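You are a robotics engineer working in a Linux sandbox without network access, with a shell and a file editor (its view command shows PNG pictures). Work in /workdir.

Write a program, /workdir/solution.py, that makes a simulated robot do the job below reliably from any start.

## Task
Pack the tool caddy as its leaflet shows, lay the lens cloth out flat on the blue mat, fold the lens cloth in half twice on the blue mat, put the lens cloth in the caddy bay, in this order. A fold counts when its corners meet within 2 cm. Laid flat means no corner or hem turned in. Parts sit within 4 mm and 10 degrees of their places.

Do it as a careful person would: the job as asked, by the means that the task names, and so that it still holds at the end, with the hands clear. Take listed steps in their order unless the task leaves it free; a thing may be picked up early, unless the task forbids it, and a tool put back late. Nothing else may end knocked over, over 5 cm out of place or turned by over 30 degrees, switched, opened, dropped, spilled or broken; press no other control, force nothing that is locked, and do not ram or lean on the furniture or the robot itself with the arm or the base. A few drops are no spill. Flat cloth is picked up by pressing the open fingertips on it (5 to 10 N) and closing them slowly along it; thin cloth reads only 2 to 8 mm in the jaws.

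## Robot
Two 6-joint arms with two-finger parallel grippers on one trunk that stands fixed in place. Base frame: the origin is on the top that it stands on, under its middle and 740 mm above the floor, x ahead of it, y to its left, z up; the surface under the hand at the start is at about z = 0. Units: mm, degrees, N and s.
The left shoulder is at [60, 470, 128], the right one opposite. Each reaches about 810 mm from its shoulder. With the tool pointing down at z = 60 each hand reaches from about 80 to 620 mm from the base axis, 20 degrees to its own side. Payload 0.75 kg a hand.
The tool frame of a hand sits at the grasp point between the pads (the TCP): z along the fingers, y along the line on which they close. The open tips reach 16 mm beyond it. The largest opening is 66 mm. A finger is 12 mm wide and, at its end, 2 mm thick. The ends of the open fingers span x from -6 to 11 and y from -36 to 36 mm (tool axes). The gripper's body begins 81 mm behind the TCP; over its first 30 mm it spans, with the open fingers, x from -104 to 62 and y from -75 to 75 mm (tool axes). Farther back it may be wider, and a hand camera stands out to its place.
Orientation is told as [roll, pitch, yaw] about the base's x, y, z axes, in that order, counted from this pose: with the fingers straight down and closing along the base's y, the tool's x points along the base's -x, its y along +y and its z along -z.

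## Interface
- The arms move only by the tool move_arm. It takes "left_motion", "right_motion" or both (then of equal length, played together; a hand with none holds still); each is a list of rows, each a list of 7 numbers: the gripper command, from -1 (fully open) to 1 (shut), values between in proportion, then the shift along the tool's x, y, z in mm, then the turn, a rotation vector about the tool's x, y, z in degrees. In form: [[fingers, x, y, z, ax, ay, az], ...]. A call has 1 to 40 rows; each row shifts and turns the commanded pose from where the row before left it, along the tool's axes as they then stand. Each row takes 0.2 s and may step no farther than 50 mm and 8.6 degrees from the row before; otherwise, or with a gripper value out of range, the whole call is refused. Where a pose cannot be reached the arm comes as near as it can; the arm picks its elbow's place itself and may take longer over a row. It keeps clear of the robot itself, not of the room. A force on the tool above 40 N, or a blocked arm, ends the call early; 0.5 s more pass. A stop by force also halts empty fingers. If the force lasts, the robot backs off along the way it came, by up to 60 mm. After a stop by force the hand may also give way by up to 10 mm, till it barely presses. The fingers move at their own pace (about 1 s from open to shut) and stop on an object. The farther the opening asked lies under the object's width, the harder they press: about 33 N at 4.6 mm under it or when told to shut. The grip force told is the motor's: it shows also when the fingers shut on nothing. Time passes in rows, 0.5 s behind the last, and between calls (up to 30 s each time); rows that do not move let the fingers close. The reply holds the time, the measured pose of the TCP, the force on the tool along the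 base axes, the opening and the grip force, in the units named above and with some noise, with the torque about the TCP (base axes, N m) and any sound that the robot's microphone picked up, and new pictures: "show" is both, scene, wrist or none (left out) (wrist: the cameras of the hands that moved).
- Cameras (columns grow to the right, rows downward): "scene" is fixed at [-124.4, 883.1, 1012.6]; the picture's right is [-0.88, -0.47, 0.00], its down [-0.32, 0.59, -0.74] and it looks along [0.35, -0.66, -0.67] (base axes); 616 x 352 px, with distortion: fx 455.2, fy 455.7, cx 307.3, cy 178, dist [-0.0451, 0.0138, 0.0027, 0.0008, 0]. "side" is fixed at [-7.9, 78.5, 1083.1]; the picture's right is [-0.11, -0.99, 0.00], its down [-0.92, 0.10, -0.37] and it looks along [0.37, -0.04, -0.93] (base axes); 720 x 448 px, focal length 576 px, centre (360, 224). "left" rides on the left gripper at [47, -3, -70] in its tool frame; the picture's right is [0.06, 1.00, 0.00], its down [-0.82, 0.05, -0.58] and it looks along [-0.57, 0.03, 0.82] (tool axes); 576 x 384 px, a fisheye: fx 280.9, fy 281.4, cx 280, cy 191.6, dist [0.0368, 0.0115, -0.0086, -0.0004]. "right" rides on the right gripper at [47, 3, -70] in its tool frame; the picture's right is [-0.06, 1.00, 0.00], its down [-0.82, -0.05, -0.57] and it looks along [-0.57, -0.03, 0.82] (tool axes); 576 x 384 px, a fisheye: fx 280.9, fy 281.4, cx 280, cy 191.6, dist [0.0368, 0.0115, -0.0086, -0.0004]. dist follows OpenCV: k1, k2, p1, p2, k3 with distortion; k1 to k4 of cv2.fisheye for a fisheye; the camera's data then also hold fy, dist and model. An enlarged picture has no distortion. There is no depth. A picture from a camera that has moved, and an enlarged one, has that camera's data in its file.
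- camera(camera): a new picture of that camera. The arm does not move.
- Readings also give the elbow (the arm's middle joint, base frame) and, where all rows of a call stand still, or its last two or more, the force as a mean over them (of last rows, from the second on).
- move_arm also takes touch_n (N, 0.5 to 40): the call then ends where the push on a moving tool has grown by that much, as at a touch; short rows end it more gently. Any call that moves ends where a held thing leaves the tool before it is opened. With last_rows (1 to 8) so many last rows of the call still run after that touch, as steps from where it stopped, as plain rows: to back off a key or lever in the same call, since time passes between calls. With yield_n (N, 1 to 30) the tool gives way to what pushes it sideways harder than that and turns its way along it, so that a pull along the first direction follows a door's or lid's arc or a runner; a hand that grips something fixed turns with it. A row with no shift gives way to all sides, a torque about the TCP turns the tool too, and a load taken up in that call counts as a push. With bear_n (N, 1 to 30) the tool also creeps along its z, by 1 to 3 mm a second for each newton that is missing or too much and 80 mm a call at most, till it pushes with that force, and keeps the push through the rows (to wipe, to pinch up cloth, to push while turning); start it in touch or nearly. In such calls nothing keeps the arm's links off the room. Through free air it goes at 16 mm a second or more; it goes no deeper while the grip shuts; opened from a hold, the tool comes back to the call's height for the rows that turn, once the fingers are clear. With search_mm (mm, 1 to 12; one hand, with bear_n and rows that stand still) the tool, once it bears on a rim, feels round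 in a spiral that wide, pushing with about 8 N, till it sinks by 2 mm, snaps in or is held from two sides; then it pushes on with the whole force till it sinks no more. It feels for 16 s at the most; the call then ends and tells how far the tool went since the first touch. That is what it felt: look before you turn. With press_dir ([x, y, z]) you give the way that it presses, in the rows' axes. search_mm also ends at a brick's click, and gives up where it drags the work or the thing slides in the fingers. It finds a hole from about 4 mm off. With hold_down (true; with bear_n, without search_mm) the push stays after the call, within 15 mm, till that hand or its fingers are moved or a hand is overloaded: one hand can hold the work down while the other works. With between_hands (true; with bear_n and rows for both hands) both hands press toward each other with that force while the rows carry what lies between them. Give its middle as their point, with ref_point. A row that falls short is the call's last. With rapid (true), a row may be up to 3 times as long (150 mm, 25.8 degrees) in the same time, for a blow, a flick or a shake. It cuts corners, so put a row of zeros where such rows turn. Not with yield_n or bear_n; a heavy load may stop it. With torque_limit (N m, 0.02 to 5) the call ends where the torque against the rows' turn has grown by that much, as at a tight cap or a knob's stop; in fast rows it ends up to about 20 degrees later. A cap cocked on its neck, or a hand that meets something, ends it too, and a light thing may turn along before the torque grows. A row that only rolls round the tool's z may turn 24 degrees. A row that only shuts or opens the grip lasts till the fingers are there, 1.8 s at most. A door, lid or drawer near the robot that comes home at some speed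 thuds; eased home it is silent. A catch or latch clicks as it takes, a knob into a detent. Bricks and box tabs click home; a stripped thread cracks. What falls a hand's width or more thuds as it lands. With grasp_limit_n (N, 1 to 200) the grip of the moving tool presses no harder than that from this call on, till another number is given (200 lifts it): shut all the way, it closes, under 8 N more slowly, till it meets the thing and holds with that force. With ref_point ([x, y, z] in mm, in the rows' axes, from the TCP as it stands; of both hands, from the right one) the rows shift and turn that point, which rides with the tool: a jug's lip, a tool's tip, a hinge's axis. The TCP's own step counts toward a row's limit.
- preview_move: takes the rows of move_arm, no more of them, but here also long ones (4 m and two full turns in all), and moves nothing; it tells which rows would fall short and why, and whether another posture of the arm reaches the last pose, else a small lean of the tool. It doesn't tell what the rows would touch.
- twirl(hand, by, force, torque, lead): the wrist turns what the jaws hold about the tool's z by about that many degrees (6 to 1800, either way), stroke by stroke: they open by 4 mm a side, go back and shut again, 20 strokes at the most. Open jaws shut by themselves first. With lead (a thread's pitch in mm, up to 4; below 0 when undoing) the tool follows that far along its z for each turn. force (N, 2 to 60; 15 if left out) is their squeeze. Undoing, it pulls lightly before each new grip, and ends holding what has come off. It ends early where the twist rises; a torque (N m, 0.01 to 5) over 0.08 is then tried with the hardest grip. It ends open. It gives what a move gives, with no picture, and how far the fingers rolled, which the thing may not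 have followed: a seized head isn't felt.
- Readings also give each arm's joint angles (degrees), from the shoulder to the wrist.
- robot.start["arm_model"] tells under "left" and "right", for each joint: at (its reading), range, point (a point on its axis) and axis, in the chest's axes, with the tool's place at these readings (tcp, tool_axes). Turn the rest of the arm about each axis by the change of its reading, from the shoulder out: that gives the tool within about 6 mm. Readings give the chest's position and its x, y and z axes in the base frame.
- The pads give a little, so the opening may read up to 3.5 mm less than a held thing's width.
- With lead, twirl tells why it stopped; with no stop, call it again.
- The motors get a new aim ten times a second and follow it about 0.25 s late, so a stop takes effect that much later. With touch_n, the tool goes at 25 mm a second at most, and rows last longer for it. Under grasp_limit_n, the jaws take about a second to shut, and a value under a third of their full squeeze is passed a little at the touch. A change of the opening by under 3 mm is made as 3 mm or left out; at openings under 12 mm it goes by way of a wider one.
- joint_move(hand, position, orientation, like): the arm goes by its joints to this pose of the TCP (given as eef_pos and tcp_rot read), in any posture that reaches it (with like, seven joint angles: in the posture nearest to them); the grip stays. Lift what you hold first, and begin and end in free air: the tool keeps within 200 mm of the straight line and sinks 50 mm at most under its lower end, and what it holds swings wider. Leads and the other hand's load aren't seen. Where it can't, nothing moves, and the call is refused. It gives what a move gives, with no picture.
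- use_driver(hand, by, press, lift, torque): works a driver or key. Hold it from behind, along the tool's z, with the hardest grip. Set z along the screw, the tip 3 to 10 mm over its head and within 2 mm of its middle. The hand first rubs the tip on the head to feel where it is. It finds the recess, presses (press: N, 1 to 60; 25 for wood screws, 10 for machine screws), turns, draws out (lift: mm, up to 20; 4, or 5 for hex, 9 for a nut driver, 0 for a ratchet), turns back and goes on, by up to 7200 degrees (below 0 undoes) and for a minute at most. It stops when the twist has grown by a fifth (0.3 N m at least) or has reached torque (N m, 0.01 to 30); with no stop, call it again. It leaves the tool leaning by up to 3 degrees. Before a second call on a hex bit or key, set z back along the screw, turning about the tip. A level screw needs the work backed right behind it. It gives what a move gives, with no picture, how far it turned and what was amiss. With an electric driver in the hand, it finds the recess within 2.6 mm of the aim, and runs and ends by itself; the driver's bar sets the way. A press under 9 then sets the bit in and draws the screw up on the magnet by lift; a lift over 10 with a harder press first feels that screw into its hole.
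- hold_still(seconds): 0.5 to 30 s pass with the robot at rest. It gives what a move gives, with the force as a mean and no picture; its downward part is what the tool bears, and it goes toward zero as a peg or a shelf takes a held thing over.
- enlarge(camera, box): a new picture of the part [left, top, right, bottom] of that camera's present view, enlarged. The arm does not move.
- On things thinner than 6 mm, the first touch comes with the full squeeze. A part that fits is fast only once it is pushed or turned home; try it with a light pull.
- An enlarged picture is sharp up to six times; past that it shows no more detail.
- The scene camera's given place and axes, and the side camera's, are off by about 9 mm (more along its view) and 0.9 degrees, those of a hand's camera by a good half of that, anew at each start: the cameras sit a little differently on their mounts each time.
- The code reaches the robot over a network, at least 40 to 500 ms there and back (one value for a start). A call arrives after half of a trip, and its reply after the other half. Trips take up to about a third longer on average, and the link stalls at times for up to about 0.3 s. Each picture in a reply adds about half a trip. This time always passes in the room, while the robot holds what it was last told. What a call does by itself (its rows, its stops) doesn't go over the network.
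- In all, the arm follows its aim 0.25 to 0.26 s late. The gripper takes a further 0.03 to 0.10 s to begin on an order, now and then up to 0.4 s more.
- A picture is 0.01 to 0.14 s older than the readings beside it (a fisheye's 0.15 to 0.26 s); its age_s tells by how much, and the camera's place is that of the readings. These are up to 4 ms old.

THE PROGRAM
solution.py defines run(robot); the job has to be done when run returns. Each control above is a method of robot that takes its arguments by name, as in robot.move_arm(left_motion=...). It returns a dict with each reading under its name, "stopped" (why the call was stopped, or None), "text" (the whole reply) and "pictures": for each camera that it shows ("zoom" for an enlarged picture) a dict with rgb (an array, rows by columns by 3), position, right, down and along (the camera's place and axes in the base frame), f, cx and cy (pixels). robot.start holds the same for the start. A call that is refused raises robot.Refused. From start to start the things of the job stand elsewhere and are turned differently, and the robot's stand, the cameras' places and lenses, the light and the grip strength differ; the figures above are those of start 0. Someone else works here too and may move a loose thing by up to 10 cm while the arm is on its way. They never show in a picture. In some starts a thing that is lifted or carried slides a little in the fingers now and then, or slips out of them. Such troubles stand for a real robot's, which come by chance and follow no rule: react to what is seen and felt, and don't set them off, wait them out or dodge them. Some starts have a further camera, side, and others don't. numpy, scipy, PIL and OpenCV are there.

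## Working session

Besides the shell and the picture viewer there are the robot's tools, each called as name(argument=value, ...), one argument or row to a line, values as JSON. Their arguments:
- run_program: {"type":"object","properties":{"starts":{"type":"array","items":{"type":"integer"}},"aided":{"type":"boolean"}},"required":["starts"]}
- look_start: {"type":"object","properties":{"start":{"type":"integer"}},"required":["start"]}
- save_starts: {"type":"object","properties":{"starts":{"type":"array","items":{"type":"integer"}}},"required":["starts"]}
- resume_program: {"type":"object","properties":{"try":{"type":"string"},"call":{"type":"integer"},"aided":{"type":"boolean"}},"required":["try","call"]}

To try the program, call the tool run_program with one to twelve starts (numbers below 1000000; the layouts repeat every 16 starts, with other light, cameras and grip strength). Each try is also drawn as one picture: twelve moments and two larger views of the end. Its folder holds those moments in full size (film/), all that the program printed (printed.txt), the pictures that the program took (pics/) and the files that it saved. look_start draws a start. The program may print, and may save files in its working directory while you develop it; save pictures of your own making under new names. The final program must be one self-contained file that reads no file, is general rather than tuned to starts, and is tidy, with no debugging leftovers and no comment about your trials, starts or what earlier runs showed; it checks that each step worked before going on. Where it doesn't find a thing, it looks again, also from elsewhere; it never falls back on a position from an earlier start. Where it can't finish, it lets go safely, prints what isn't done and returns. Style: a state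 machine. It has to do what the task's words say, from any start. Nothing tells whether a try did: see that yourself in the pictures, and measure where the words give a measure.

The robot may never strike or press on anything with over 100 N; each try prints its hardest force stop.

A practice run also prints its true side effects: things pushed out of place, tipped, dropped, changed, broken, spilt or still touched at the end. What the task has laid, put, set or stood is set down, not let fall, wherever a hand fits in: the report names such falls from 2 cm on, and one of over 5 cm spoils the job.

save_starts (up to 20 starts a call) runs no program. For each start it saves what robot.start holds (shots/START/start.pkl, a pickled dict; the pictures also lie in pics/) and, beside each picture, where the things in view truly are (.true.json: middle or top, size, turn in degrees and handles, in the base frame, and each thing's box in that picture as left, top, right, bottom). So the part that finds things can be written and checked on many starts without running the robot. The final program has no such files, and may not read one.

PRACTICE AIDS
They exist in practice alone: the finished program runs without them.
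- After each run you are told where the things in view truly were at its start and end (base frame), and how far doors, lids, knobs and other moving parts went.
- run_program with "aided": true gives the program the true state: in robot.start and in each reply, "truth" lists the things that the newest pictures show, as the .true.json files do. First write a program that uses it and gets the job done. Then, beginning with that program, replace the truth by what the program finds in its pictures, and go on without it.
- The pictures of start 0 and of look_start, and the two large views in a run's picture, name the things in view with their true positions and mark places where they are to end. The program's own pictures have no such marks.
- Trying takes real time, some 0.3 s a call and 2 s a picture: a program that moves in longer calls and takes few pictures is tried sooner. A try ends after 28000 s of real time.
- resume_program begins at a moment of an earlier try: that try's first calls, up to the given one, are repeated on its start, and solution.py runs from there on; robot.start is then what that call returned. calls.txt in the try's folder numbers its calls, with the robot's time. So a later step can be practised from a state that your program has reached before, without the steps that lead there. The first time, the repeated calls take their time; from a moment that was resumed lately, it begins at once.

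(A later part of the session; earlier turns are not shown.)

```bash
cd /workdir && cat src/j_cloth.py
```

```text
# ---------------------------------------------------------------- the cloth

class Cloth:
    """The states that lay the cloth out on the mat, fold it twice, and put it in the bay."""

    NEAR_HEM, RIGHT_HEM, FOLDED_HEM = -144.0, -128.0, -37.0     # places on the mat
    DRAPING = ((145, 250), (195, 205), (285, 140))      # x and z of the hands, from where the cloth hangs clear of the caddy
    STOW_DRAW = 8.0
    DRAG = 62.0             # how far the laid cloth is drawn along to smooth it
    FETCHED_HEM = -55.0     # heading of the left hem when the cloth lies between the caddy and the arm's foot
    FIRST_OVERSHOOT, SECOND_OVERSHOOT = 7.5, 8.0     # how far beyond the free hem a hem is laid: it springs back

    def __init__(self, place, packing):
        self.place, self.packing = place, packing
        self.left, self.right = place.left, place.right
        self.hands = self.outline = self.pinches = None
        self.ways = self.left_stub = None       # how the hands carry a hem, and how much of it is left of the left one
        self.shape = self.lower = None          # the rectangle that the cloth covers, and the hem that a fold is laid on
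        self.flaw = self.lacking = None         # where the laid cloth falls short of its square, and by how much
        self.tries = Counter()

    def attempt(self, what, most, complaint):
        self.tries[what] += 1
        if self.tries[what] > most:
            raise Failed(complaint)

    def on_mat(self, x, y, z=MAT_TOP):
        return apply(self.place.mat, (x, y, z))

    @property
    def ahead(self):
        """Heading of the mat's sides that run away from the robot."""
        return yaw_of(self.place.mat)

    # ------------------------------------------------------------ looking

    def trace(self, pictures, middle, reach, height, cell=1.25):
        solids = [self.packing.fixed[-1]] + self.packing.bodies() if height < BAY_FLOOR else self.packing.bodies()
        return Outline(pictures, middle, reach, height, solids, cell)

    def overview(self, middle, height, size=CLOTH, enough=0.98):
        """Looks at the cloth from above with the nearer hand, until all of its outline has been seen."""
        place = self.place
        on_mat = middle[1] > place.caddy[1, 3] + CADDY_HALF[1]
        arm = self.left if on_mat else self.right
        place.make_room(arm, middle)
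        arm.set_opening(WIDEST)
        pictures = []
        for distance, ahead in ((170 + size, -28), (130 + size, -18), (80 + size, -8), (50 + size, 6)):
            poses = [gaze(middle, distance, self.ahead + yaw, ahead, slant=30) for yaw in (0, 90, -90, 180)]
            for pose in sorted(poses, key=lambda pose: abs(arm.twist(pose) - arm.joints[5])):
                if not arm.reaches(pose) or hand_gap(pose, WIDEST, place.furniture) < 20:
                    continue
                picture = place.view(arm, pose)
                if on_mat:
                    yellow = blurred(picture.colours["yellow"], 3)
                    place.locator.mat(picture, lambda points: sample(yellow, picture.project(points)) > 0.05)
                pictures.append(picture)
                self.outline = self.trace(pictures, middle, size / 2 + 110, height)
                if self.outline.area > 4000 and (self.outline.in_view > enough or len(pictures) > 2):
                    return self.outline
        raise Failed("the cloth is not where it was put")

    # ------------------------------------------------------------ taking hold

    def refitted(self, pinch, picture, misses):
        """The pinch as it is to be made, given a picture from above it; None if the cloth is no longer about there."""
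        close = self.trace([picture], pinch.anchor, 90, self.outline.height)
        if not pinch.stack:
            inward = unit((close.middle - pinch.middle) * (1, 1, 0))
            return Pinch.on_top(close, pinch.middle + 5 * bool(misses) * inward, pinch.way, 20)
        if misses:
            return pinch.fitted(close, 4).on_mat(self.place.mat)
        if not self.outline.matches(close, pinch.anchor):
            return None
        # Cloth that stands up seems to reach too far from any one place; only what both views show is on the mat.
        return pinch.fitted(self.trace(self.outline.pictures + [picture], pinch.anchor, 90, close.height)).on_mat(self.place.mat)

    def take(self, attempts=3):
        """Makes the pinches, each a little deeper if it misses. Tells whether all hands hold the cloth."""
        hands = self.hands
        for misses in range(attempts):
            empty = {arm: pinch for arm, pinch in self.pinches.items() if arm not in hands.holding}
            if not empty:
                break
            pictures = hands.reach({arm: pinch.station(lift=HOVER) for arm, pinch in empty.items()})
            empty = {arm: self.refitted(pinch, pictures[arm], misses) for arm, pinch in empty.items()}
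            if None in empty.values():
                return False
            self.pinches.update(empty)
            hands.pinch(empty)
        return len(hands.holding) == len(self.pinches)

    def lifts_clear(self, tracks):
        """Lifts the pinched hem, and tells whether no layer has stayed behind on the mat."""
        self.hands.lead(tracks, 16, look=True)
        spots = np.vstack([np.linspace(*(pinch.shifted(inward).anchor for pinch in self.pinches.values()), 12) for inward in (0, 6)])
        return len(self.hands.holding) == 2 and all(cloth_at(self.place.look(arm), spots).sum() < 3 for arm in self.pinches)

    def put_back(self):
        """Lets the cloth go where it was taken."""
        tracks = {arm: [pinch.station(1.0, 6), pinch.station(0.0, 6), pinch.station(0.0, HOVER)]
                  for arm, pinch in self.pinches.items() if arm in self.hands.holding}
        if tracks:
            self.hands.lead(tracks, 12)
        self.hands.withdraw()

    @property
    def facing(self):
        """The sides with which the hands' cameras face each other while they carry a hem ahead of the cloth."""
        return {self.left: 1, self.right: -1}

    @property
    def pinching(self):
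        return {arm: pinch.stations for arm, pinch in self.pinches.items()}

    # ------------------------------------------------------------ laying out

    def find(self):
        """Looks over the table for the cloth."""
        place = self.place
        beside_mat = block((-200, 200), (MAT_HALF + 15, 500), (0, 12), 500).placed(place.mat)
        walls = [solid.placed(place.caddy) for solid in ROUND_BAY]
        self.hands = Hands(place, place.furniture + walls + [beside_mat], self.packing.bodies())
        self.right.set_opening(WIDEST)
        pictures = []
        for (x, y), yaw, ahead in self.packing.SURVEY[2:]:
            pictures.append(place.view(self.right, gaze((x, y, 0), 330, yaw, ahead)))
            outline = self.trace(pictures, (350, place.right_edge + 350), 420, LAYER, cell=4.0)
            if outline.area > 12000 and outline.in_view > 0.6:
                self.overview(outline.middle, LAYER, enough=0.9)
                return self.fetch
        raise Failed("the cloth was not found")

    def fetch(self):
        """Slides the cloth by its left hem round the arm's foot, until the left hand reaches that hem's near corner."""
        self.attempt("fetch", 4, "the cloth could not be brought within reach of both hands")
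        place, hands, arm = self.place, self.hands, self.right
        foot = arm.shoulder * (1, 1, 0)
        corner = self.outline.corner(-25, -1)
        spots = (np.array([length, -22, 0]) for length in range(45, 200, 5))
        spot = next(spot for spot in spots if np.linalg.norm(apply(corner.pose, spot) - foot) > 190 + 10 * self.tries["fetch"])
        gate = apply(place.caddy, (-CADDY_HALF[0], -CADDY_HALF[1], 0))
        y = self.left.shoulder[1] - 622
        goal = upright(gate[0] - max(50, (y - gate[1] + 12) / np.tan(np.radians(-self.FETCHED_HEM))), y, self.FETCHED_HEM, LAYER)
        start, entry = apply(corner.pose, spot), apply(goal, spot + (95, -12, 0))
        between = (start + entry) / 2 - foot
        route = [(start, yaw_of(corner.pose)), (apply(goal, spot), self.FETCHED_HEM)]
        if start[1] < entry[1]:
            route[1:1] = [(foot + between * max(1, 195 / np.linalg.norm(between)), (route[0][1] + self.FETCHED_HEM) / 2),
                          (entry, self.FETCHED_HEM)]
        track = [Station(at_height(point, LAYER), way, opening=44, firm=True) for point, way in route]
        if hands.plan({arm: track}) is None:
            raise Failed("the cloth's hem is out of reach")
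        hands.slide(arm, track)
        self.overview(apply(goal, (130, -30, 0)), LAYER, enough=0.95)
        return self.lift

    def draping(self, gap):
        """Tracks that hang the cloth in front of the mat by a hem held that wide, and begin to draw it onto the mat."""
        left = min(self.on_mat(0, self.RIGHT_HEM + CLOTH - self.left_stub)[1], self.right.shoulder[1] + 545 + gap)
        return {arm: [Station(np.array([x, y, z]), self.ways[arm]) for x, z in self.DRAPING]
                for arm, y in ((self.left, left), (self.right, left - gap))}

    def stretch(self):
        """Hangs the cloth in front of the mat and draws the held hem straight. Tells how far apart the hands hold it."""
        wanted = gap = min(apart(*(pinch.middle for pinch in self.pinches.values())), CLOTH - 30) - 4
        self.hands.lead(first(self.draping(gap)), 22, look=True)
        while wanted < CLOTH - 22 and wanted - gap < 4:
            wanted += 8
            self.hands.lead(first(self.draping(wanted)), shifts={arm: np.zeros(3) for arm in self.pinches})
            gap = apart(self.left.tip, self.right.tip)
        return gap - 3

    def rising(self, hem):
        """Tracks that draw the fetched hem, which runs along that heading, clear of the caddy, lift it,
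        and turn it across the robot's front."""
        self.ways = {arm: self.ahead + pinch.way - hem - 90 for arm, pinch in self.pinches.items()}
        gap = min(apart(*(pinch.middle for pinch in self.pinches.values())), CLOTH - 30) - 4
        middle = np.array([self.DRAPING[0][0] + 20, self.left.shoulder[1] - 660, self.DRAPING[0][1]])
        clear = {arm: pinch.middle + (-25, 0, 0) + 25 * (arm is self.right) * along(hem - 90) for arm, pinch in self.pinches.items()}
        return {arm: [Station(at_height(clear[arm], 20), pinch.way), Station(at_height(clear[arm] + (0, 15, 0), 80), pinch.way),
                      Station(middle + self.facing[arm] * gap / 2 * along(100), self.ways[arm] + 10, most_lean=24)]
                for arm, pinch in self.pinches.items()}

    def lift(self):
        """Takes the left hem by its near corner and as far along as the right hand can, and lifts the cloth."""
        self.attempt("lift", 9, "the cloth could not be picked up")
        hands, outline = self.hands, self.outline
        near, far = (at_height(outline.corner(self.FETCHED_HEM + turned, side).point, LAYER / 2)
                     for turned, side in ((-85, 1), (-70, -1)))
        hem = heading(far - near)
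        left = Pinch.on_top(outline, near, -163)
        if left is None or hands.plan({self.left: left.stations}, sides=self.facing) is None:
            return self.fetch
        for share, skew in itertools.product((1.0, 0.85, 0.7)[:1 + self.tries["free hem"]], (0, 20, -20)):
            self.pinches = {self.left: left, self.right: Pinch.on_top(outline, near + share * (far - near), hem - 90 + skew)}
            if self.pinches[self.right] and hands.plan(joined(self.pinching, self.rising(hem)), sides=self.facing) is not None:
                break
        else:
            self.tries["free hem"] += 1
            hands.nudge(outline.inside(far - 25 * along(hem), 30 + 10 * self.tries["free hem"]), 45 * along(hem - 100))
            return self.look_again
        if not self.take():
            self.put_back()
            return self.look_again
        self.left_stub = (self.pinches[self.left].middle - near) @ along(hem) - 25
        hands.lead(self.rising(hem), 26, look=True)
        return self.lay

    def look_again(self):
        self.overview(self.outline.middle, LAYER, enough=0.95)
        return self.lift

    def laying(self, gap):
        """Tracks that lay the held hem down backward, short of its place; and tracks that then press on it,
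        draw the gathered cloth out with the outer fingers, and pull the hem straight and along to its place."""
        down, flat = self.draping(gap), {}
        for arm, pinch in self.pinches.items():
            way, y = self.ways[arm], down[arm][0].point[1]
            end = np.array([self.on_mat(self.NEAR_HEM + CLOTH - 24, 0)[0], y, MAT_TOP + LAYER / 2]) + 16 * along(way)
            pinch = replace(pinch, anchor=end - (self.DRAG, 0, 0), way=way)
            down[arm] += [Station(at_height(pinch.anchor + (ahead, 0, 0), z), way, most_lean=24)
                          for ahead, z in ((-10, 88), (34, 54), (28, 34), (8, 16))]
            flat[arm] = [replace(pinch.station(share), most_lean=24) for share in np.linspace(1, 0, 8)]
            flat[arm] += [replace(flat[arm][-1], point=pinch.middle + (self.DRAG * share, 5 * self.facing[arm], 0),
                                  most_lean=24 + 16 * share ** 2) for share in np.linspace(0, 1, 12)]
        return down, flat

    def lay(self):
        """Lays the hanging cloth out on the mat, and draws it flat."""
        hands = self.hands
        if hands.plan(joined(*self.laying(CLOTH - 50)), sides=self.facing) is None:
            raise Failed("the mat is out of reach")
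        down, flat = self.laying(self.stretch())
        hands.lead(down, 22, look=True)
        hands.wipe(flat, 8.0)
        hands.withdraw()
        return self.inspect

    def inspect(self):
        """Checks that the cloth lies flat: it covers its whole square, right into the corners."""
        outline = self.overview(self.on_mat(self.NEAR_HEM + CLOTH / 2, self.RIGHT_HEM + CLOTH / 2), MAT_TOP + LAYER / 2)
        self.shape = square, half = outline.rectangle((CLOTH / 2 + 1, CLOTH / 2 + 1))
        rim = apply(square, level(np.vstack([rectangle(half, 4.0)[0], grid((-1, 1), (-1, 1)) * half]), 0))
        self.flaw = rim[outline.depth(rim).argmin()]
        self.lacking = -float(outline.depth(self.flaw))
        lenience = self.tries["turn over"] + self.tries["smooth"] / 2
        if self.lacking < 11 + lenience and outline.area > (0.995 - 0.005 * lenience) * CLOTH ** 2:
            return self.fold_once
        return self.smooth if self.lacking < 25 and self.tries["smooth"] < 3 else self.turn_over

    def smooth(self):
        """Draws the hem out where it falls short of the square, or strokes a turned corner open."""
        self.tries["smooth"] += 1
        outline, square = self.outline, self.shape[0]
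        edge = outline.points[np.linalg.norm(outline.points - self.flaw, axis=1).argmin()]
        x, y = np.sign(apply(inverse(square), self.flaw)[:2])
        corner = outline.corner(yaw_of(square) + 90 * (1 + x), x * y, edge)
        blunt = corner is not None and corner.missing > 6 and apart(corner.point, self.flaw) < 25
        if blunt and self.tries["smooth"] % 2:
            self.hands.smooth(Stroke(at_height(corner.point, MAT_TOP), heading(corner.point - edge), 1))
        else:
            self.hands.nudge(outline.inside(edge, 9), (self.flaw - edge) * (1 + 2 / self.lacking))
        return self.inspect

    def draw_left(self, ahead):
        """Draws the cloth away from the caddy by its left hem, that far from the near corner."""
        self.attempt("draw left", 5, "the cloth's hem is out of reach")
        place = self.on_mat(self.NEAR_HEM + ahead, self.RIGHT_HEM + CLOTH + 8 * self.tries["draw left"])
        corner = self.outline.corner(self.ahead, -1)
        start = self.outline.inside(corner.inward(ahead, 0), 14)
        self.hands.nudge(start, (place - corner.inward(ahead, 0)) * (1, 1, 0))
        return self.inspect

    def turn_over(self):
        """Takes the near hem, which trailed and so lies clean, and lays the cloth out again on its other face."""
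        hands, outline = self.hands, self.outline
        corners = {self.left: outline.corner(self.ahead, -1), self.right: outline.corner(self.ahead, 1)}
        if outline.in_view < 0.93 and self.tries["draw left"] < 2:
            return self.draw_left(0)
        way = heading(corners[self.left].point - corners[self.right].point) - 90
        self.pinches = {arm: Pinch.at_edge(at_height(corner.point, MAT_TOP), way, 28, 12 * corner.side, 1.5)
                        for arm, corner in corners.items()}
        self.ways, self.left_stub = dict.fromkeys(corners, self.ahead), 12
        rising = {arm: [Station(at_height(pinch.anchor - 10 * along(way), 70), way)] for arm, pinch in self.pinches.items()}
        hem = self.place.mat @ upright(self.NEAR_HEM + CLOTH + 10, self.RIGHT_HEM + CLOTH - 12)
        over = self.landing(self.pinches, hem, {self.left: 0, self.right: 24 - CLOTH}, 1)[0]
        if hands.plan(joined(self.pinching, rising, self.draping(CLOTH - 28), over)) is None:
            return self.draw_left(0)
        self.attempt("turn over", 5, "the cloth could not be laid out flat")
        self.tries["smooth"] = 0
        if not self.take():
            self.put_back()
            return self.draw_left(0)
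        hands.lead(rising, 16)
        gap = self.stretch()
        places = {self.left: 0, self.right: -gap}
        hands.lead(joined(self.draping(gap), first(self.landing(self.pinches, hem, places, 1)[0], 2)), 22)
        self.lay_on(hem, places, 1)
        return self.inspect

    # ------------------------------------------------------------ folding

    def landing(self, pinches, hem, places, layers):
        """Tracks that lay the pinched hem down and let it go, and strokes that smooth it where it was held.

        It is to lie along the y axis of a pose, with the hands at their places on that axis. A fold comes in low,
        so that its last stretch draws it taut.
        """
        way, low, roll = yaw_of(hem), 7 + 2 * layers, 3 * layers
        carry = ((-100, 78), (-70, 50), (-34, low + 7)) if layers > 1 else ((-90, 85), (-58, 64), (-20, low + 19))
        steps = [(ahead, z, roll, 0) for ahead, z in carry]
        steps += [(0, low, roll, 0), (11, low, 20, 22), (16, low + 5, 20, 28), (16, HOVER, 10, 28)]
        tracks = {arm: [Station(at_height(apply(hem, (ahead - pinch.held, places[arm], 0)), z), way, *fingers, most_lean=28)
                        for ahead, z, *fingers in steps] for arm, pinch in pinches.items()}
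        return tracks, {arm: Stroke(at_height(apply(hem, (0, places[arm], 0)), MAT_TOP), way, layers) for arm in pinches}

    def lay_on(self, hem, places, layers, creased=None):
        """Lays down the hem that the hands carry, and smooths its ends, but for a creased one."""
        hands = self.hands
        tracks, strokes = self.landing(self.pinches, hem, places, layers)
        hands.lead({arm: track[2:4] for arm, track in tracks.items()}, 14, look=True)
        hands.lead({arm: track[4:] for arm, track in tracks.items()}, 8, look=True)
        hands.withdraw()
        for arm, stroke in strokes.items():
            if arm is not creased:
                hands.smooth(stroke)
        hands.withdraw()

    @staticmethod
    def mirrored(pinches, hem):
        """The places on the free hem that lie straight across from the pinches; any others would skew the fold."""
        return {arm: apply(inverse(hem), pinch.anchor)[1] for arm, pinch in pinches.items()}

    def fold_once(self):
        """Takes the right hem by its corners, draws the cloth toward the caddy, and folds it over to the left."""
        self.attempt("fold once", 4, "the cloth could not be folded")
        hands, outline = self.hands, self.outline
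        way = yaw_of(self.shape[0]) + 90
        fitted = outline.hem(self.shape[0] @ upright(0, CLOTH / 2, 90))
        hem = upright(*fitted[:2, 3], way)
        goal = self.place.mat @ upright(self.NEAR_HEM + CLOTH / 2, self.FOLDED_HEM, 90)
        choices = []
        for arms in itertools.permutations((self.left, self.right)):
            pinches = {arm: Pinch.at_edge(at_height(outline.corner(way, side).point, MAT_TOP), way, 28, 12 * side, 1.5)
                       for arm, side in zip(arms, (-1, 1))}
            pull = {arm: [Station(at_height(pinch.anchor - 10 * along(way), 55), way),
                          Station(at_height(apply(goal @ upright(22, 0) @ inverse(hem), pinch.anchor), 90), yaw_of(goal))]
                    for arm, pinch in pinches.items()}
            over = self.landing(pinches, goal @ upright(24, 0), self.mirrored(pinches, hem), 2)[0]
            choices.append((joined({arm: pinch.stations for arm, pinch in pinches.items()}, pull, over), pinches, pull))
        number = hands.plan(*(choice[0] for choice in choices))
        if number is None:
            return self.draw_left(CLOTH / 2)
        _, self.pinches, pull = choices[number]
        if not self.take():
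            self.put_back()
            return self.inspect
        places = self.mirrored(self.pinches, hem)
        hands.lead(joined(pull, first(self.landing(self.pinches, goal, places, 2)[0], 2)), 16, look=True)
        seen = self.trace([self.place.look(arm) for arm in self.pinches], goal[:3, 3], 190, outline.height)
        self.lower = seen.hem(goal @ upright(11, 0)) @ inverse(fitted) @ hem
        # The less the cloth has followed, the less of it is held in the fingers.
        lag = apply(inverse(goal), self.lower[:3, 3])[0]
        self.lay_on(self.lower @ upright(self.FIRST_OVERSHOOT + lag / 2, 0), places, 2)
        return self.check_first_fold

    def worst_miss(self, length):
        """A spot near that end of the folded hem which misses the lower hem most, and by how much it does.

        A layer that overshoots shows in the outline; one that falls short leaves the lower layer too long.
        """
        outline, ahead, ends = self.outline, self.lower[:3, 0], []
        for side in (-1, 1):
            corner, outward = apply(self.lower, (0, side * length / 2, 0)), side * self.lower[:3, 1]
            inside = corner - 24 * ahead - 18 * outward
            hem, crease = outline.edge(inside, ahead), outline.edge(inside, -ahead)
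            beyond = (hem - corner) @ ahead
            if beyond < 5:
                beyond = min(0.0, CLOTH - 2 - 2 * apart(hem, crease))
            ends.append((inside, beyond * ahead + max(0.0, (outline.edge(inside, outward) - corner) @ outward - 2) * outward))
        return max(ends, key=lambda end: np.linalg.norm(end[1]))

    def check_first_fold(self):
        """Checks that the corners meet, and draws the upper layer along where they do not."""
        outline = self.overview(self.on_mat(self.NEAR_HEM + CLOTH / 2, self.FOLDED_HEM - CLOTH / 4), MAT_TOP + LAYER)
        self.shape = outline.rectangle((CLOTH / 2, CLOTH / 4), give=10)
        spot, miss = self.worst_miss(CLOTH)
        if np.linalg.norm(miss) < (14 if self.tries["even out"] < 3 else 26):
            return self.fold_twice
        self.attempt("even out", 5, "the corners of the cloth's first fold do not meet")
        self.hands.nudge(outline.inside(at_height(spot + miss, outline.height), 14), -miss)
        return self.check_first_fold

    def fold_twice(self):
        """Takes both layers at the far end and folds them over to the near end, crease on crease."""
        self.attempt("fold twice", 4, "the cloth could not be folded a second time")
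        hands, outline = self.hands, self.outline
        strip = self.shape[0]
        way = heading(np.subtract(*(outline.edge(apply(strip, (x, 0, 0)), -strip[:3, 1]) for x in (-90, 90))))
        hem = upright(*outline.edge(strip[:3, 3], along(way))[:2], way)
        corners = {arm: at_height(outline.corner(way, side).point, MAT_TOP) for arm, side in self.facing.items()}
        narrower = (outline.corner(way + 180, -1).point - corners[self.left]) @ along(way - 90)
        goal = hem @ upright(self.SECOND_OVERSHOOT, -np.clip(narrower + 2, 0, 10))
        for (aside, inset), stack in itertools.product(((26, 14), (20, 14), (20, 10), (18, 22)), (1.5, 0.3)):
            self.pinches = {self.left: Pinch.at_edge(corners[self.left], way, 25, aside, 2.4, 12),
                            self.right: Pinch.at_edge(corners[self.right], way, 28, -inset, stack)}
            rising = {arm: [Station(at_height(pinch.anchor + ahead * along(way), z), way, 10) for ahead, z in ((22, 40), (60, 74))]
                      for arm, pinch in self.pinches.items()}
            over = self.landing(self.pinches, goal, self.mirrored(self.pinches, hem), 4)[0]
            if hands.plan(joined(self.pinching, rising, over)) is not None:
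                break
        else:
            raise Failed("the folded cloth's far end is out of reach")
        if not self.take() or not self.lifts_clear(first(rising)):
            self.put_back()
            return self.check_first_fold
        hands.lead(joined({arm: track[1:] for arm, track in rising.items()}, first(over, 2)), 16)
        self.lower = hem
        self.lay_on(goal, self.mirrored(self.pinches, hem), 4, creased=self.right)
        return self.check_second_fold

    def see_packet(self, middle):
        self.shape = self.overview(middle, MAT_TOP + 2 * LAYER, CLOTH / 2).rectangle((CLOTH / 4, CLOTH / 4), give=10)

    def check_second_fold(self):
        self.see_packet(apply(self.lower, (-CLOTH / 4, 0, 0)))
        if np.linalg.norm(self.worst_miss(CLOTH / 2)[1]) > 40:
            raise Failed("the corners of the cloth's second fold do not meet")
        return self.stow

    # ------------------------------------------------------------ putting away

    def stow(self):
        """Takes the packet by its last fold, which holds all layers, and draws it over the caddy's wall into the bay."""
        self.attempt("stow", 5, "the cloth could not be put in the bay")
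        place, hands, arm = self.place, self.hands, self.right
        packet, _ = self.shape
        way = yaw_of(packet) + 180
        spine = self.outline.edge(packet[:3, 3], packet[:3, 0])
        pinch = Pinch.at_edge(at_height(spine, MAT_TOP), way, 12 + 4 * self.tries["stow"], 0, 2.5, self.STOW_DRAW)
        self.pinches = {arm: pinch}
        wall = apply(place.caddy, (BAY_MIDDLE[0], CADDY_HALF[1], 0))
        end = apply(place.caddy, (BAY_MIDDLE[0], -48, 0))
        route = ((pinch.anchor + (65, -8, 0), 5, 22), (wall + (-12, 69, 0), 18, 30), (wall + (26, 24, 0), 34, 46),
                 (wall + (28, -26, 0), 56, 52), (wall + (15, -86, 0), 79, 46), (end + (8, 35, 0), 87, 34), (end, 92, 18))
        drag = {arm: [Station(at_height(point, z), way - turned, 18, most_lean=max(0, 45 - turned / 2))
                      for point, turned, z in route]}
        letting_go = {arm: [replace(drag[arm][-1], opening=26), replace(drag[arm][-1], point=at_height(end, 70), opening=26)]}
        if hands.plan(joined(self.pinching, {arm: drag[arm][:-2]})) is None:
            raise Failed("the folded cloth is out of reach")
        place.park(self.left)
        if self.take(1):
            hands.lead(drag, 15, look=True)
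        if arm.tip[1] > wall[1] - 40:
            middle = arm.tip + 40 * along(way)
            self.put_back()
            self.see_packet(middle)
            return self.stow
        hands.lead(letting_go, 15)
        hands.withdraw()
        return self.check_bay

    def check_bay(self):
        """Checks that none of the cloth hangs over the bay's walls, and takes the hands away."""
        bay = self.place.caddy @ upright(*BAY_MIDDLE)
        points = apply(inverse(bay), self.overview(bay[:3, 3], BAY_FLOOR + 3 * LAYER, CLOTH / 2).points)[:, :2]
        over = np.sign(points) * np.maximum(np.abs(points) - BAY_HALF - 8, 0)
        if over.any():
            self.attempt("draw in", 3, "the cloth hangs out of its bay")
            shift = -(over.max(0) + over.min(0))
            self.hands.nudge(at_height(self.outline.middle, BAY_FLOOR + LAYER), self.place.caddy[:3, :2] @ (shift + 10 * np.sign(shift)))
            return self.check_bay
        for arm in (self.left, self.right):
            self.place.park(arm)
        return None
```

```bash
cd /workdir && cat src/i_hands.py
```

```text
# ---------------------------------------------------------------- handling the cloth

HOVER = 45.0


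def along(angle):
    """Level unit vector of a heading."""
    return about_z(angle)[:, 0]


def at_height(point, height):
    return np.array([point[0], point[1], height], float)


@dataclass
class Station:
    """A place for the middle of the fingertips, and the height of their lowest corner."""

    point: np.ndarray
    way: float                  # heading of the line on which the fingers close
    roll: float = 0.0           # of the fingers toward that heading
    opening: float = 0.0
    firm: bool = False          # the hand may not tilt any further to get there
    most_lean: float = 90.0
    lean_cost: float = 1.0

    def raised(self, height):
        return replace(self, point=self.point + height * UP)


def joined(*parts):
    """Tracks made of the given pieces, one after the other."""
    return {arm: [station for part in parts for station in part[arm]] for arm in parts[0]}


def first(tracks, count=1):
    return {arm: track[:count] for arm, track in tracks.items()}


@dataclass
class Hold:
    """How a hand holds the cloth: to which side of the closing line its camera looks, and its lean that way."""

    arm: Arm
    side: int
    lean: float

    def pose(self, station):
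        yaw = station.way + 90 * self.side
        outward = unit(((station.point - self.arm.shoulder) @ about_z(yaw))[:2])
        lean = np.clip(self.lean, -station.most_lean, station.most_lean)
        for extra in range(0, 1 if station.firm else 41, 2):
            pose = fingers_at(station.point, yaw, lean + 0.6 * extra * outward[0],
                              extra * outward[1] - self.side * station.roll, station.opening)
            if self.arm.at_ease(pose):
                break
        return pose


@dataclass
class Pinch:
    """The inner finger presses on the cloth and stays; the outer one sweeps the cloth up against it."""

    anchor: np.ndarray          # under the inner finger, at the height of the outer one
    way: float                  # heading from the outer finger to the inner one
    width: float
    depth: float                # of the anchor from the cloth's edge
    aside: float = 0.0          # how far to the left of a corner it lies, if it is near one
    stack: float = 0.0          # how much higher the inner finger lies
    draw: float = 0.0           # how far the inner finger first draws the upper layer back from the edge

    @classmethod
    def at_edge(cls, point, way, depth, aside, stack, draw=0.0):
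        """The pinch that begins with the outer finger beside the cloth, so that it gathers all layers."""
        return cls(point + about_z(way) @ (depth, aside, 0), way, depth + 9 + 3 * (not aside and not draw), depth, aside, stack, draw)

    @classmethod
    def on_top(cls, outline, near, way, reach=60):
        """The pinch nearest to a point at which both fingertips come down on the cloth; None if there is none."""
        middles, half = near + level(grid(span(reach, 2), span(reach, 2)), 0), 16 * along(way)
        middles = middles[np.minimum(outline.depth(middles - half), outline.depth(middles + half)) > 9]
        if not len(middles):
            return None
        return cls(middles[np.linalg.norm(middles - near, axis=1).argmin()] + half, way, 32.0, 41.0)

    @property
    def middle(self):
        return self.anchor - along(self.way) * self.width / 2

    @property
    def held(self):
        """How much cloth lies between the fingertips and the hem."""
        return self.depth + 0.7 * self.draw

    def margins(self, outline):
        """The depth and the place aside that this pinch has on an outline."""
        inward, left = along(self.way), along(self.way + 90)
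        depth = (self.anchor - outline.edge(self.anchor, -inward)) @ inward
        if not self.aside:
            return np.array([depth, 0.0])
        middle = self.anchor - inward * min(self.width, depth) / 2 * (not self.draw)
        return np.array([depth, (middle - outline.edge(middle, -np.sign(self.aside) * left)) @ left])

    def fitted(self, outline, deeper=0.0):
        """The same pinch, set at its depth and its place aside on an outline."""
        pinch = replace(self, anchor=self.anchor + np.sign(self.aside) * 8 * along(self.way + 90),
                        width=self.width + deeper, depth=self.depth + deeper)
        for _ in range(3):
            shift = (pinch.depth, pinch.aside) - pinch.margins(outline)
            pinch = replace(pinch, anchor=pinch.anchor + about_z(self.way)[:, :2] @ shift)
        return pinch if np.linalg.norm(pinch.anchor - self.anchor) < 20 else self

    def station(self, share=0.0, lift=0.0):
        """The fingers when they have closed by a share of the way."""
        width = self.width * (1 - share)
        slope = self.stack / max(width, 12.0)
        middle = self.anchor - along(self.way) * width / 2 * np.sqrt(1 - slope ** 2)
        return Station(middle + lift * UP, self.way, np.degrees(np.arcsin(slope)), width, firm=lift < HOVER,
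                       lean_cost=8 if self.draw else 1)

    def shifted(self, inward):
        return replace(self, anchor=self.anchor + inward * along(self.way))

    def on_mat(self, mat):
        """The pinch, shortened so that the outer finger does not begin beside the mat and catch on its edge."""
        outer = apply(inverse(mat), self.anchor - self.width * along(self.way))
        beyond = max(0.0, np.abs(outer[:2]).max() + 4 - MAT_HALF) * bool(self.stack)
        deeper = max(0.0, beyond - 8)
        return replace(self.shifted(deeper), width=self.width - beyond + deeper, depth=self.depth + deeper)

    def opened(self, by):
        """The pinch when the inner finger has drawn the upper layer that far back."""
        return replace(self.shifted(by), width=self.width + by)

    @property
    def closing(self):
        """The stations from the first touch until the fingers are shut.

        Where the outer finger bears the whole push, the hand trails, and its command leads by as much.
        """
        drawing = [replace(self.opened(min(by, self.draw)), stack=1.0).station()
                   for by in np.arange(0, self.draw + 8, 4.0) if self.draw]
        leading = self.opened(self.draw).shifted(6.0 * bool(self.draw))
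        return drawing + [leading.station(share) for share in np.linspace(0, 1, int(leading.width / 4.5) + 1)]

    @property
    def lifted(self):
        """The shut fingers just off the table."""
        return self.shifted(self.draw if self.stack else -self.width / 2).station(1.0, 16)

    @property
    def stations(self):
        return [self.station(), self.opened(self.draw).station(1.0), self.station(lift=HOVER)]


@dataclass
class Stroke:
    """One fingertip holds the upper layer down; the other slides away from it and smooths that layer."""

    end: np.ndarray             # where the cloth's edge is to lie, at the height of what it lies on
    way: float
    layers: int

    def station(self, width, lift=0.0):
        slope = 0.3 * LAYER * self.layers / max(width, 20.0)
        middle = self.end + along(self.way) * (10 - WIDEST + width / 2) + (0.55 * LAYER * self.layers + lift) * UP
        return Station(middle, self.way, np.degrees(np.arcsin(slope)), width, firm=True)

    @property
    def stations(self):
        return [self.station(12, HOVER), self.station(12), self.station(WIDEST), self.station(WIDEST, HOVER)]



def arm_gap(first, second):
    """Least distance between two arms, each given as (arm, tool pose, opening)."""
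    forearms = []
    for arm, pose, _ in (first, second):
        joints = arm.calibration.joints(arm.side, pose)
        way = (about_z(joints[0]) @ about_y(joints[1] + joints[2]))[:, 2]
        forearms.append(pose[:3, 3] - HAND_LENGTH * pose[:3, 2] - np.linspace(0, FOREARM, 11)[:, None] * way)
    solids = [hand_solids(pose, opening) for _, pose, opening in (first, second)]
    return min(clearance(hand_points(*first[1:]), solids[1]), clearance(forearms[0], solids[1]) - 32,
               clearance(forearms[1], solids[0]) - 32,
               np.linalg.norm(forearms[0][:, None] - forearms[1], axis=2).min() - 64)


class Hands:
    """Plans and plays what one hand, or both together, do with the cloth.

    A track is a list of stations; the tracks of both hands are equally long.
    """

    def __init__(self, place, large, small):
        self.place, self.large, self.small = place, large, small
        self.holds = {}

    def _options(self, arm, track, sides):
        """The holds with which an arm reaches all of a track, with their cost and poses."""
        for side, lean in itertools.product(sides, span(40, 4)):
            hold, poses = Hold(arm, side, lean), []
            for station in track:
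                poses.append(hold.pose(station))
                if not arm.at_ease(poses[-1]):
                    break
            else:
                twists = [arm.twist(pose) for pose in poses]
                if np.abs(twists).max() < 163 and np.abs(np.diff(twists)).max() < 100:
                    tilt = max(180 - tilt_of(pose) for pose in poses)
                    yield track[0].lean_cost * lean ** 2 + tilt ** 2 / 2 + abs(twists[0]), hold, poses

    def _room(self, arm, track, poses):
        return min(min(hand_gap(pose, station.opening, self.large, self.small) + 6, arm.foot_gap(pose, station.opening),
                       apply(pose, HAND_POINTS)[:, 2].min() - 4) for station, pose in zip(track, poses))

    def plan(self, *choices, sides=None):
        """Chooses the easiest holds for any of some sets of tracks, and tells for which; None if there are none."""
        plans = [(sum(option[0] for option in options), number, options) for number, tracks in enumerate(choices)
                 for options in itertools.product(*(self._options(arm, track, (sides[arm],) if sides else (1, -1))
                                                    for arm, track in tracks.items()))]
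        plans.sort(key=lambda plan: plan[0])
        room = {}
        for margin in (18, 12, 7):
            for _, number, options in plans:
                tracks = choices[number]
                for _, hold, poses in options:
                    if id(hold) not in room:
                        room[id(hold)] = self._room(hold.arm, tracks[hold.arm], poses)
                if min(room[id(hold)] for _, hold, _ in options) < margin:
                    continue
                moments = zip(*([(hold.arm, pose, station.opening) for station, pose in zip(tracks[hold.arm], poses)]
                                for _, hold, poses in options))
                if len(options) == 1 or all(arm_gap(*moment) > margin for moment in moments):
                    self.holds = {hold.arm: hold for _, hold, _ in options}
                    return number
        return None

    def lead(self, tracks, pace=18.0, shifts=None, **options):
        """Leads the hands along their tracks; where they press on something, shifted, and one row to a station."""
        paths = {arm: [arm.pose] for arm in tracks}
        grips = {arm: [arm.grip] for arm in tracks}
        for stations in zip(*tracks.values()):
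            goals = {arm: (moved(self.holds[arm].pose(station), shifts[arm] if shifts else 0),
                           1 - 2 * station.opening / WIDEST) for arm, station in zip(tracks, stations)}
            count = 1 if shifts else max(max(len(arm.line(paths[arm][-1], pose, pace)), int(abs(grip - grips[arm][-1]) / 0.4))
                                         for arm, (pose, grip) in goals.items())
            for arm, (pose, grip) in goals.items():
                paths[arm] += arm.line(paths[arm][-1], pose, pace, count=count)
                grips[arm] += np.linspace(grips[arm][-1], grip, count + 1)[1:].tolist()
        return self.place.follow({arm: path[1:] for arm, path in paths.items()}, free=not shifts,
                                 grips={arm: values[1:] for arm, values in grips.items()}, **options)

    def reach(self, stations):
        """Brings the hands to stations above the cloth, and gives the picture of each."""
        for arm, station in stations.items():
            pose = self.holds[arm].pose(station)
            arm.set_opening(station.opening)
            if np.linalg.norm(step_between(arm.pose, pose)) > 100:
                back = unit((arm.shoulder - station.point) * (1, 1, 0)) * 50 * (len(stations) > 1)
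                self.place.travel(arm, arm.eased(moved(pose, back + 50 * UP)))
        self.lead({arm: [station] for arm, station in stations.items()}, 25, look=True)
        return {arm: self.place.look(arm) for arm in stations}

    def choose(self, track):
        """The nearest hand that can follow a track alone, with the other one out of its way; None if neither can."""
        place = self.place
        for arm in sorted((place.left, place.right), key=lambda arm: np.linalg.norm(arm.tip - track[0].point)):
            if self.plan({arm: track}) is not None:
                place.make_room(arm, track[0].point)
                return arm
        return None

    def slide(self, arm, track):
        """Presses the fingertips on the cloth, and draws it along with them."""
        self.reach({arm: track[0].raised(HOVER)})
        self.lead({arm: [track[0].raised(2)]}, 10)
        path = arm.through([self.holds[arm].pose(station) for station in track[1:]], 10)
        self.place.follow({arm: [arm.pose] * 6 + path}, free=False, look=True, bear_n=4, press_dir=(-arm.pose[2, :3]).tolist())
        arm.lose_aim()
        self.place.move(arm, raised(arm.pose, HOVER), pace=10, free=False)

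    def nudge(self, start, shift):
        """Draws a point of the upper layer along with shut fingers."""
        for firm, shoulder in itertools.product((True, False), (self.place.left.shoulder, self.place.right.shoulder)):
            track = [Station(point, heading(start - shoulder) + 90, firm=firm) for point in (start, start + shift)]
            arm = self.choose(track)
            if arm:
                return self.slide(arm, track)

    def press(self, tracks, force):
        """Presses the fingertips on the cloth. Gives the shift with which each hand's command keeps that up."""
        self.lead({arm: [station.raised(6)] for arm, (station,) in tracks.items()}, 10)
        self.lead(tracks, shifts={arm: -(1 + 3 / arm.stiffness) * UP for arm in tracks})
        shifts = {arm: (arm.pose - self.holds[arm].pose(station))[:3, 3]
                  - np.clip(4.0, force / arm.stiffness, 12 / arm.stiffness) * UP for arm, (station,) in tracks.items()}
        self.lead(tracks, shifts=shifts)
        return shifts

    def pinch(self, pinches):
        """Gathers the cloth between the fingers and lifts it a little."""
        tracks = {arm: pinch.closing for arm, pinch in pinches.items()}
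        shifts = self.press(first(tracks), 9.0)
        if any(pinch.stack for pinch in pinches.values()):
            count = max(map(len, tracks.values()))
            self.lead({arm: (track[:1] * count + track)[-count:] for arm, track in tracks.items()}, shifts=shifts)
        else:
            self.place.grip(list(pinches), 0, rows=7)
        self.lead({arm: [pinch.lifted] for arm, pinch in pinches.items()}, 8, look=True)

    def wipe(self, tracks, force):
        """Presses the fingertips on the cloth, leads them along their tracks there, and lifts them."""
        self.lead(tracks, shifts=self.press(first(tracks), force))
        self.lead({arm: [track[-1].raised(HOVER)] for arm, track in tracks.items()}, 9, look=True)

    def smooth(self, stroke):
        """Plays a stroke, if a hand can get there."""
        arm = self.choose(stroke.stations)
        if arm:
            self.reach({arm: stroke.station(12).raised(HOVER)})
            self.wipe({arm: [stroke.station(width) for width in np.linspace(12, WIDEST, 13)]}, 6.0)

    @property
    def holding(self):
        """The hands that have cloth between their shut fingers."""
        return [arm for arm in self.holds if arm.grip > 0.9 and 0.9 < arm.opening < 12]

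    def withdraw(self):
        """Lifts the hands and takes them apart."""
        paths = {}
        for arm in self.holds:
            up = arm.eased(raised(arm.pose, max(10.0, 120 - arm.pose[2, 3])))
            back = arm.eased(moved(up, unit((arm.shoulder - up[:3, 3]) * (1, 1, 0)) * 50 + 20 * UP))
            paths[arm] = arm.line(arm.pose, up, 0, count=4) + arm.line(up, back, 0, count=2)
        self.place.follow(paths)
```

```bash
cd /workdir && grep -v why runs/048_start94/say.txt | tail -60 | cut -c1-220; cat src/k_main.py
```

```text
[69] feel solder spool  t=209 cpu=0.0
[70]     caddy (32, 0.82, array([ 0.4,  0.3, -0.3,  0. , -0. , -0. ])) bias [-0.2 -0.1  0.2]
[70]     held in_hand [ 1.2 -0.2 21.7] [ 0.01  0.01 -1.  ] open 38.8 off [12.4 15.4 37.7]
[70] carry solder spool  t=214 cpu=0.1
[71]     caddy (43, 0.74, array([ 0.6, -0.3, -0.2, -0. , -0. ,  0. ])) bias [-0.3  0.2  0.2]
[71]     held in_hand [ 1.2 -0.2 21.7] [ 0.01  0.01 -1.  ] open 38.8 off [-1.1  0.4 15. ]
[73]     settle True [ 0.3 -0.4 -0.1] [ 0.1 -0.1 -0. ]
[73] align solder spool off [ 0.2 -0.4 15.5] F [ 2.3  2.9 -0.7] t=219 cpu=0.1
[74] insert solder spool off [-0.6  0.2  5.8] F [0.93 0.52 0.92] t=221 cpu=0.0
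[75] sink solder spool off [-1.1 -0.2  0.1] F [0.97 1.04 1.21] t=223 cpu=0.0
[78]     caddy (106, 1.0, array([-0.5, -0.1, -0.1,  0. ,  0. , -0.1])) bias [0.1 0.  0.1]
[78] release solder spool  t=228 cpu=0.1
[78] choose flux bottle at [ 418.  -304.3    0.2] yaw 15 lean 0 open 44 t=228 cpu=0.3
[79]     seen True 0.94 0.93 0.93 0.91 0.91 0.77
[79] approach flux bottle at [ 416.4 -307.5    0.7] yaw 15 lean 0 open 44 t=231 cpu=0.3
[80]     settle True [1.  0.1 0.1] [ 0.2 -0.   0.3]
[81] take flux bottle  t=237 cpu=0.1
[81] feel flux bottle  t=237 cpu=0.0
[82]     caddy (202, 0.98, array([ 0.4,  0.1,  0.2,  0. , -0. ,  0.1])) bias [-0.1  0.  -0.2]
[82]     held in_hand [ 1.4 -0.1 32.3] [ 0.01  0.01 -1.  ] open 26.0 off [14.1 13.8 61.7]
[82] carry flux bottle  t=240 cpu=0.1
[83]     caddy (101, 0.99, array([-0.1, -0.5, -0.1, -0. ,  0. , -0. ])) bias [0.  0.2 0.1]
[83]     held in_hand [ 1.4 -0.1 32.3] [ 0.01  0.01 -1.  ] open 26.0 off [ 0.1 -0.5 17.1]
[87]     settle False [ 0.1 -0.1  0.6] [ 0.  -0.1  0.1]
[87] align flux bottle off [ 0.  -0.2 16.2] F [-2.3 -1.6 -2.5] t=249 cpu=0.1
[88] insert flux bottle off [ 0.4 -0.5  9.1] F [1.23 0.99 1.97] t=250 cpu=0.0
[89] sink flux bottle off [ 1.1 -0.6  1.6] F [-0.04  0.9   4.85] t=252 cpu=0.0
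[92]     caddy (157, 0.99, array([-0. ,  0.1,  0.1,  0. , -0. , -0. ])) bias [ 0.  -0.  -0.1]
[92] release flux bottle  t=258 cpu=0.1
[92] choose right battery at [ 636.8 -437.4    0.6] yaw -83 lean 6 open 42 t=258 cpu=0.1
[93]     seen False 0.93 0.93 0.91 0.91 0.77
[93] approach right battery at [ 636.8 -437.4    0.6] yaw -83 lean 6 open 42 t=264 cpu=0.1
[93] choose right battery at [ 636.8 -437.4    0.6] yaw -83 lean 6 open 42 t=264 cpu=0.1
[94]     seen False 0.93 0.93 0.91 0.91 0.77
[94] approach right battery at [ 636.8 -437.4    0.6] yaw -83 lean 6 open 42 t=266 cpu=0.1
[94] choose right battery at [ 636.8 -437.4    0.6] yaw -83 lean 6 open 42 t=266 cpu=0.1
[95]     seen False 0.93 0.93 0.91 0.91 0.77
[95] approach right battery at [ 636.8 -437.4    0.6] yaw -83 lean 6 open 42 t=269 cpu=0.1
[95] choose right battery at [ 636.8 -437.4    0.6] yaw -83 lean 6 open 42 t=269 cpu=0.1
[96]     seen False 0.93 0.93 0.91 0.91 0.77
[96] approach right battery at [ 636.8 -437.4    0.6] yaw -83 lean 6 open 42 t=272 cpu=0.1
[96] choose right battery at [ 636.8 -437.4    0.6] yaw -83 lean 6 open 42 t=272 cpu=0.1
[97]     seen False 0.93 0.93 0.91 0.91 0.77
[97] approach right battery at [ 636.8 -437.4    0.6] yaw -83 lean 6 open 42 t=274 cpu=0.1
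[97] choose right battery at [ 636.8 -437.4    0.6] yaw -83 lean 6 open 42 t=274 cpu=0.1
[98]     seen False 0.93 0.93 0.91 0.91 0.77
[98] approach right battery at [ 636.8 -437.4    0.6] yaw -83 lean 6 open 42 t=276 cpu=0.1
[98] choose right battery at [ 636.8 -437.4    0.6] yaw -83 lean 6 open 42 t=276 cpu=0.1
[99]     seen False 0.93 0.93 0.91 0.91 0.77
[99] approach right battery at [ 636.8 -437.4    0.6] yaw -83 lean 6 open 42 t=279 cpu=0.1
[99] choose right battery at [ 636.8 -437.4    0.6] yaw -83 lean 6 open 42 t=279 cpu=0.1
[100]     seen False 0.93 0.93 0.91 0.91 0.77
[100] approach right battery at [ 636.8 -437.4    0.6] yaw -83 lean 6 open 42 t=281 cpu=0.1
[100] FAILED the right battery could not be packed
[102] >> find
[105]   overview area 0.444 in view 1.00 | true 187,-462,1 181,-575,1 422,-574,1 420,-496,1 open 0.42 top 41
[105] << find  t=302 cpu=0.8
[105] >> fetch
[105]   plan None False
[105] FAILED the cloth's hem is out of reach


# ---------------------------------------------------------------- the job

def let_go(place):
    """Opens the hands where they are, and lifts them clear."""
    for arm in (place.left, place.right):
        if arm.opening < WIDEST - 4:
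            place.grip([arm], min(WIDEST, arm.opening + 14))
        place.move(arm, arm.eased(raised(arm.pose, max(0.0, 150 - arm.pose[2, 3]))), pace=12)


def run(robot):
    place = Workplace(robot)
    packing = Packing(place, then=lambda: cloth.find)
    cloth = Cloth(place, packing)
    try:
        place.get_ready()
        state = packing.survey
        while state:
            state = state()
    except (Failed, robot.Refused) as trouble:
        let_go(place)
        print(f"Not done: {trouble}.")
    else:
        print("The caddy is packed, and the folded cloth lies in its bay.")
```

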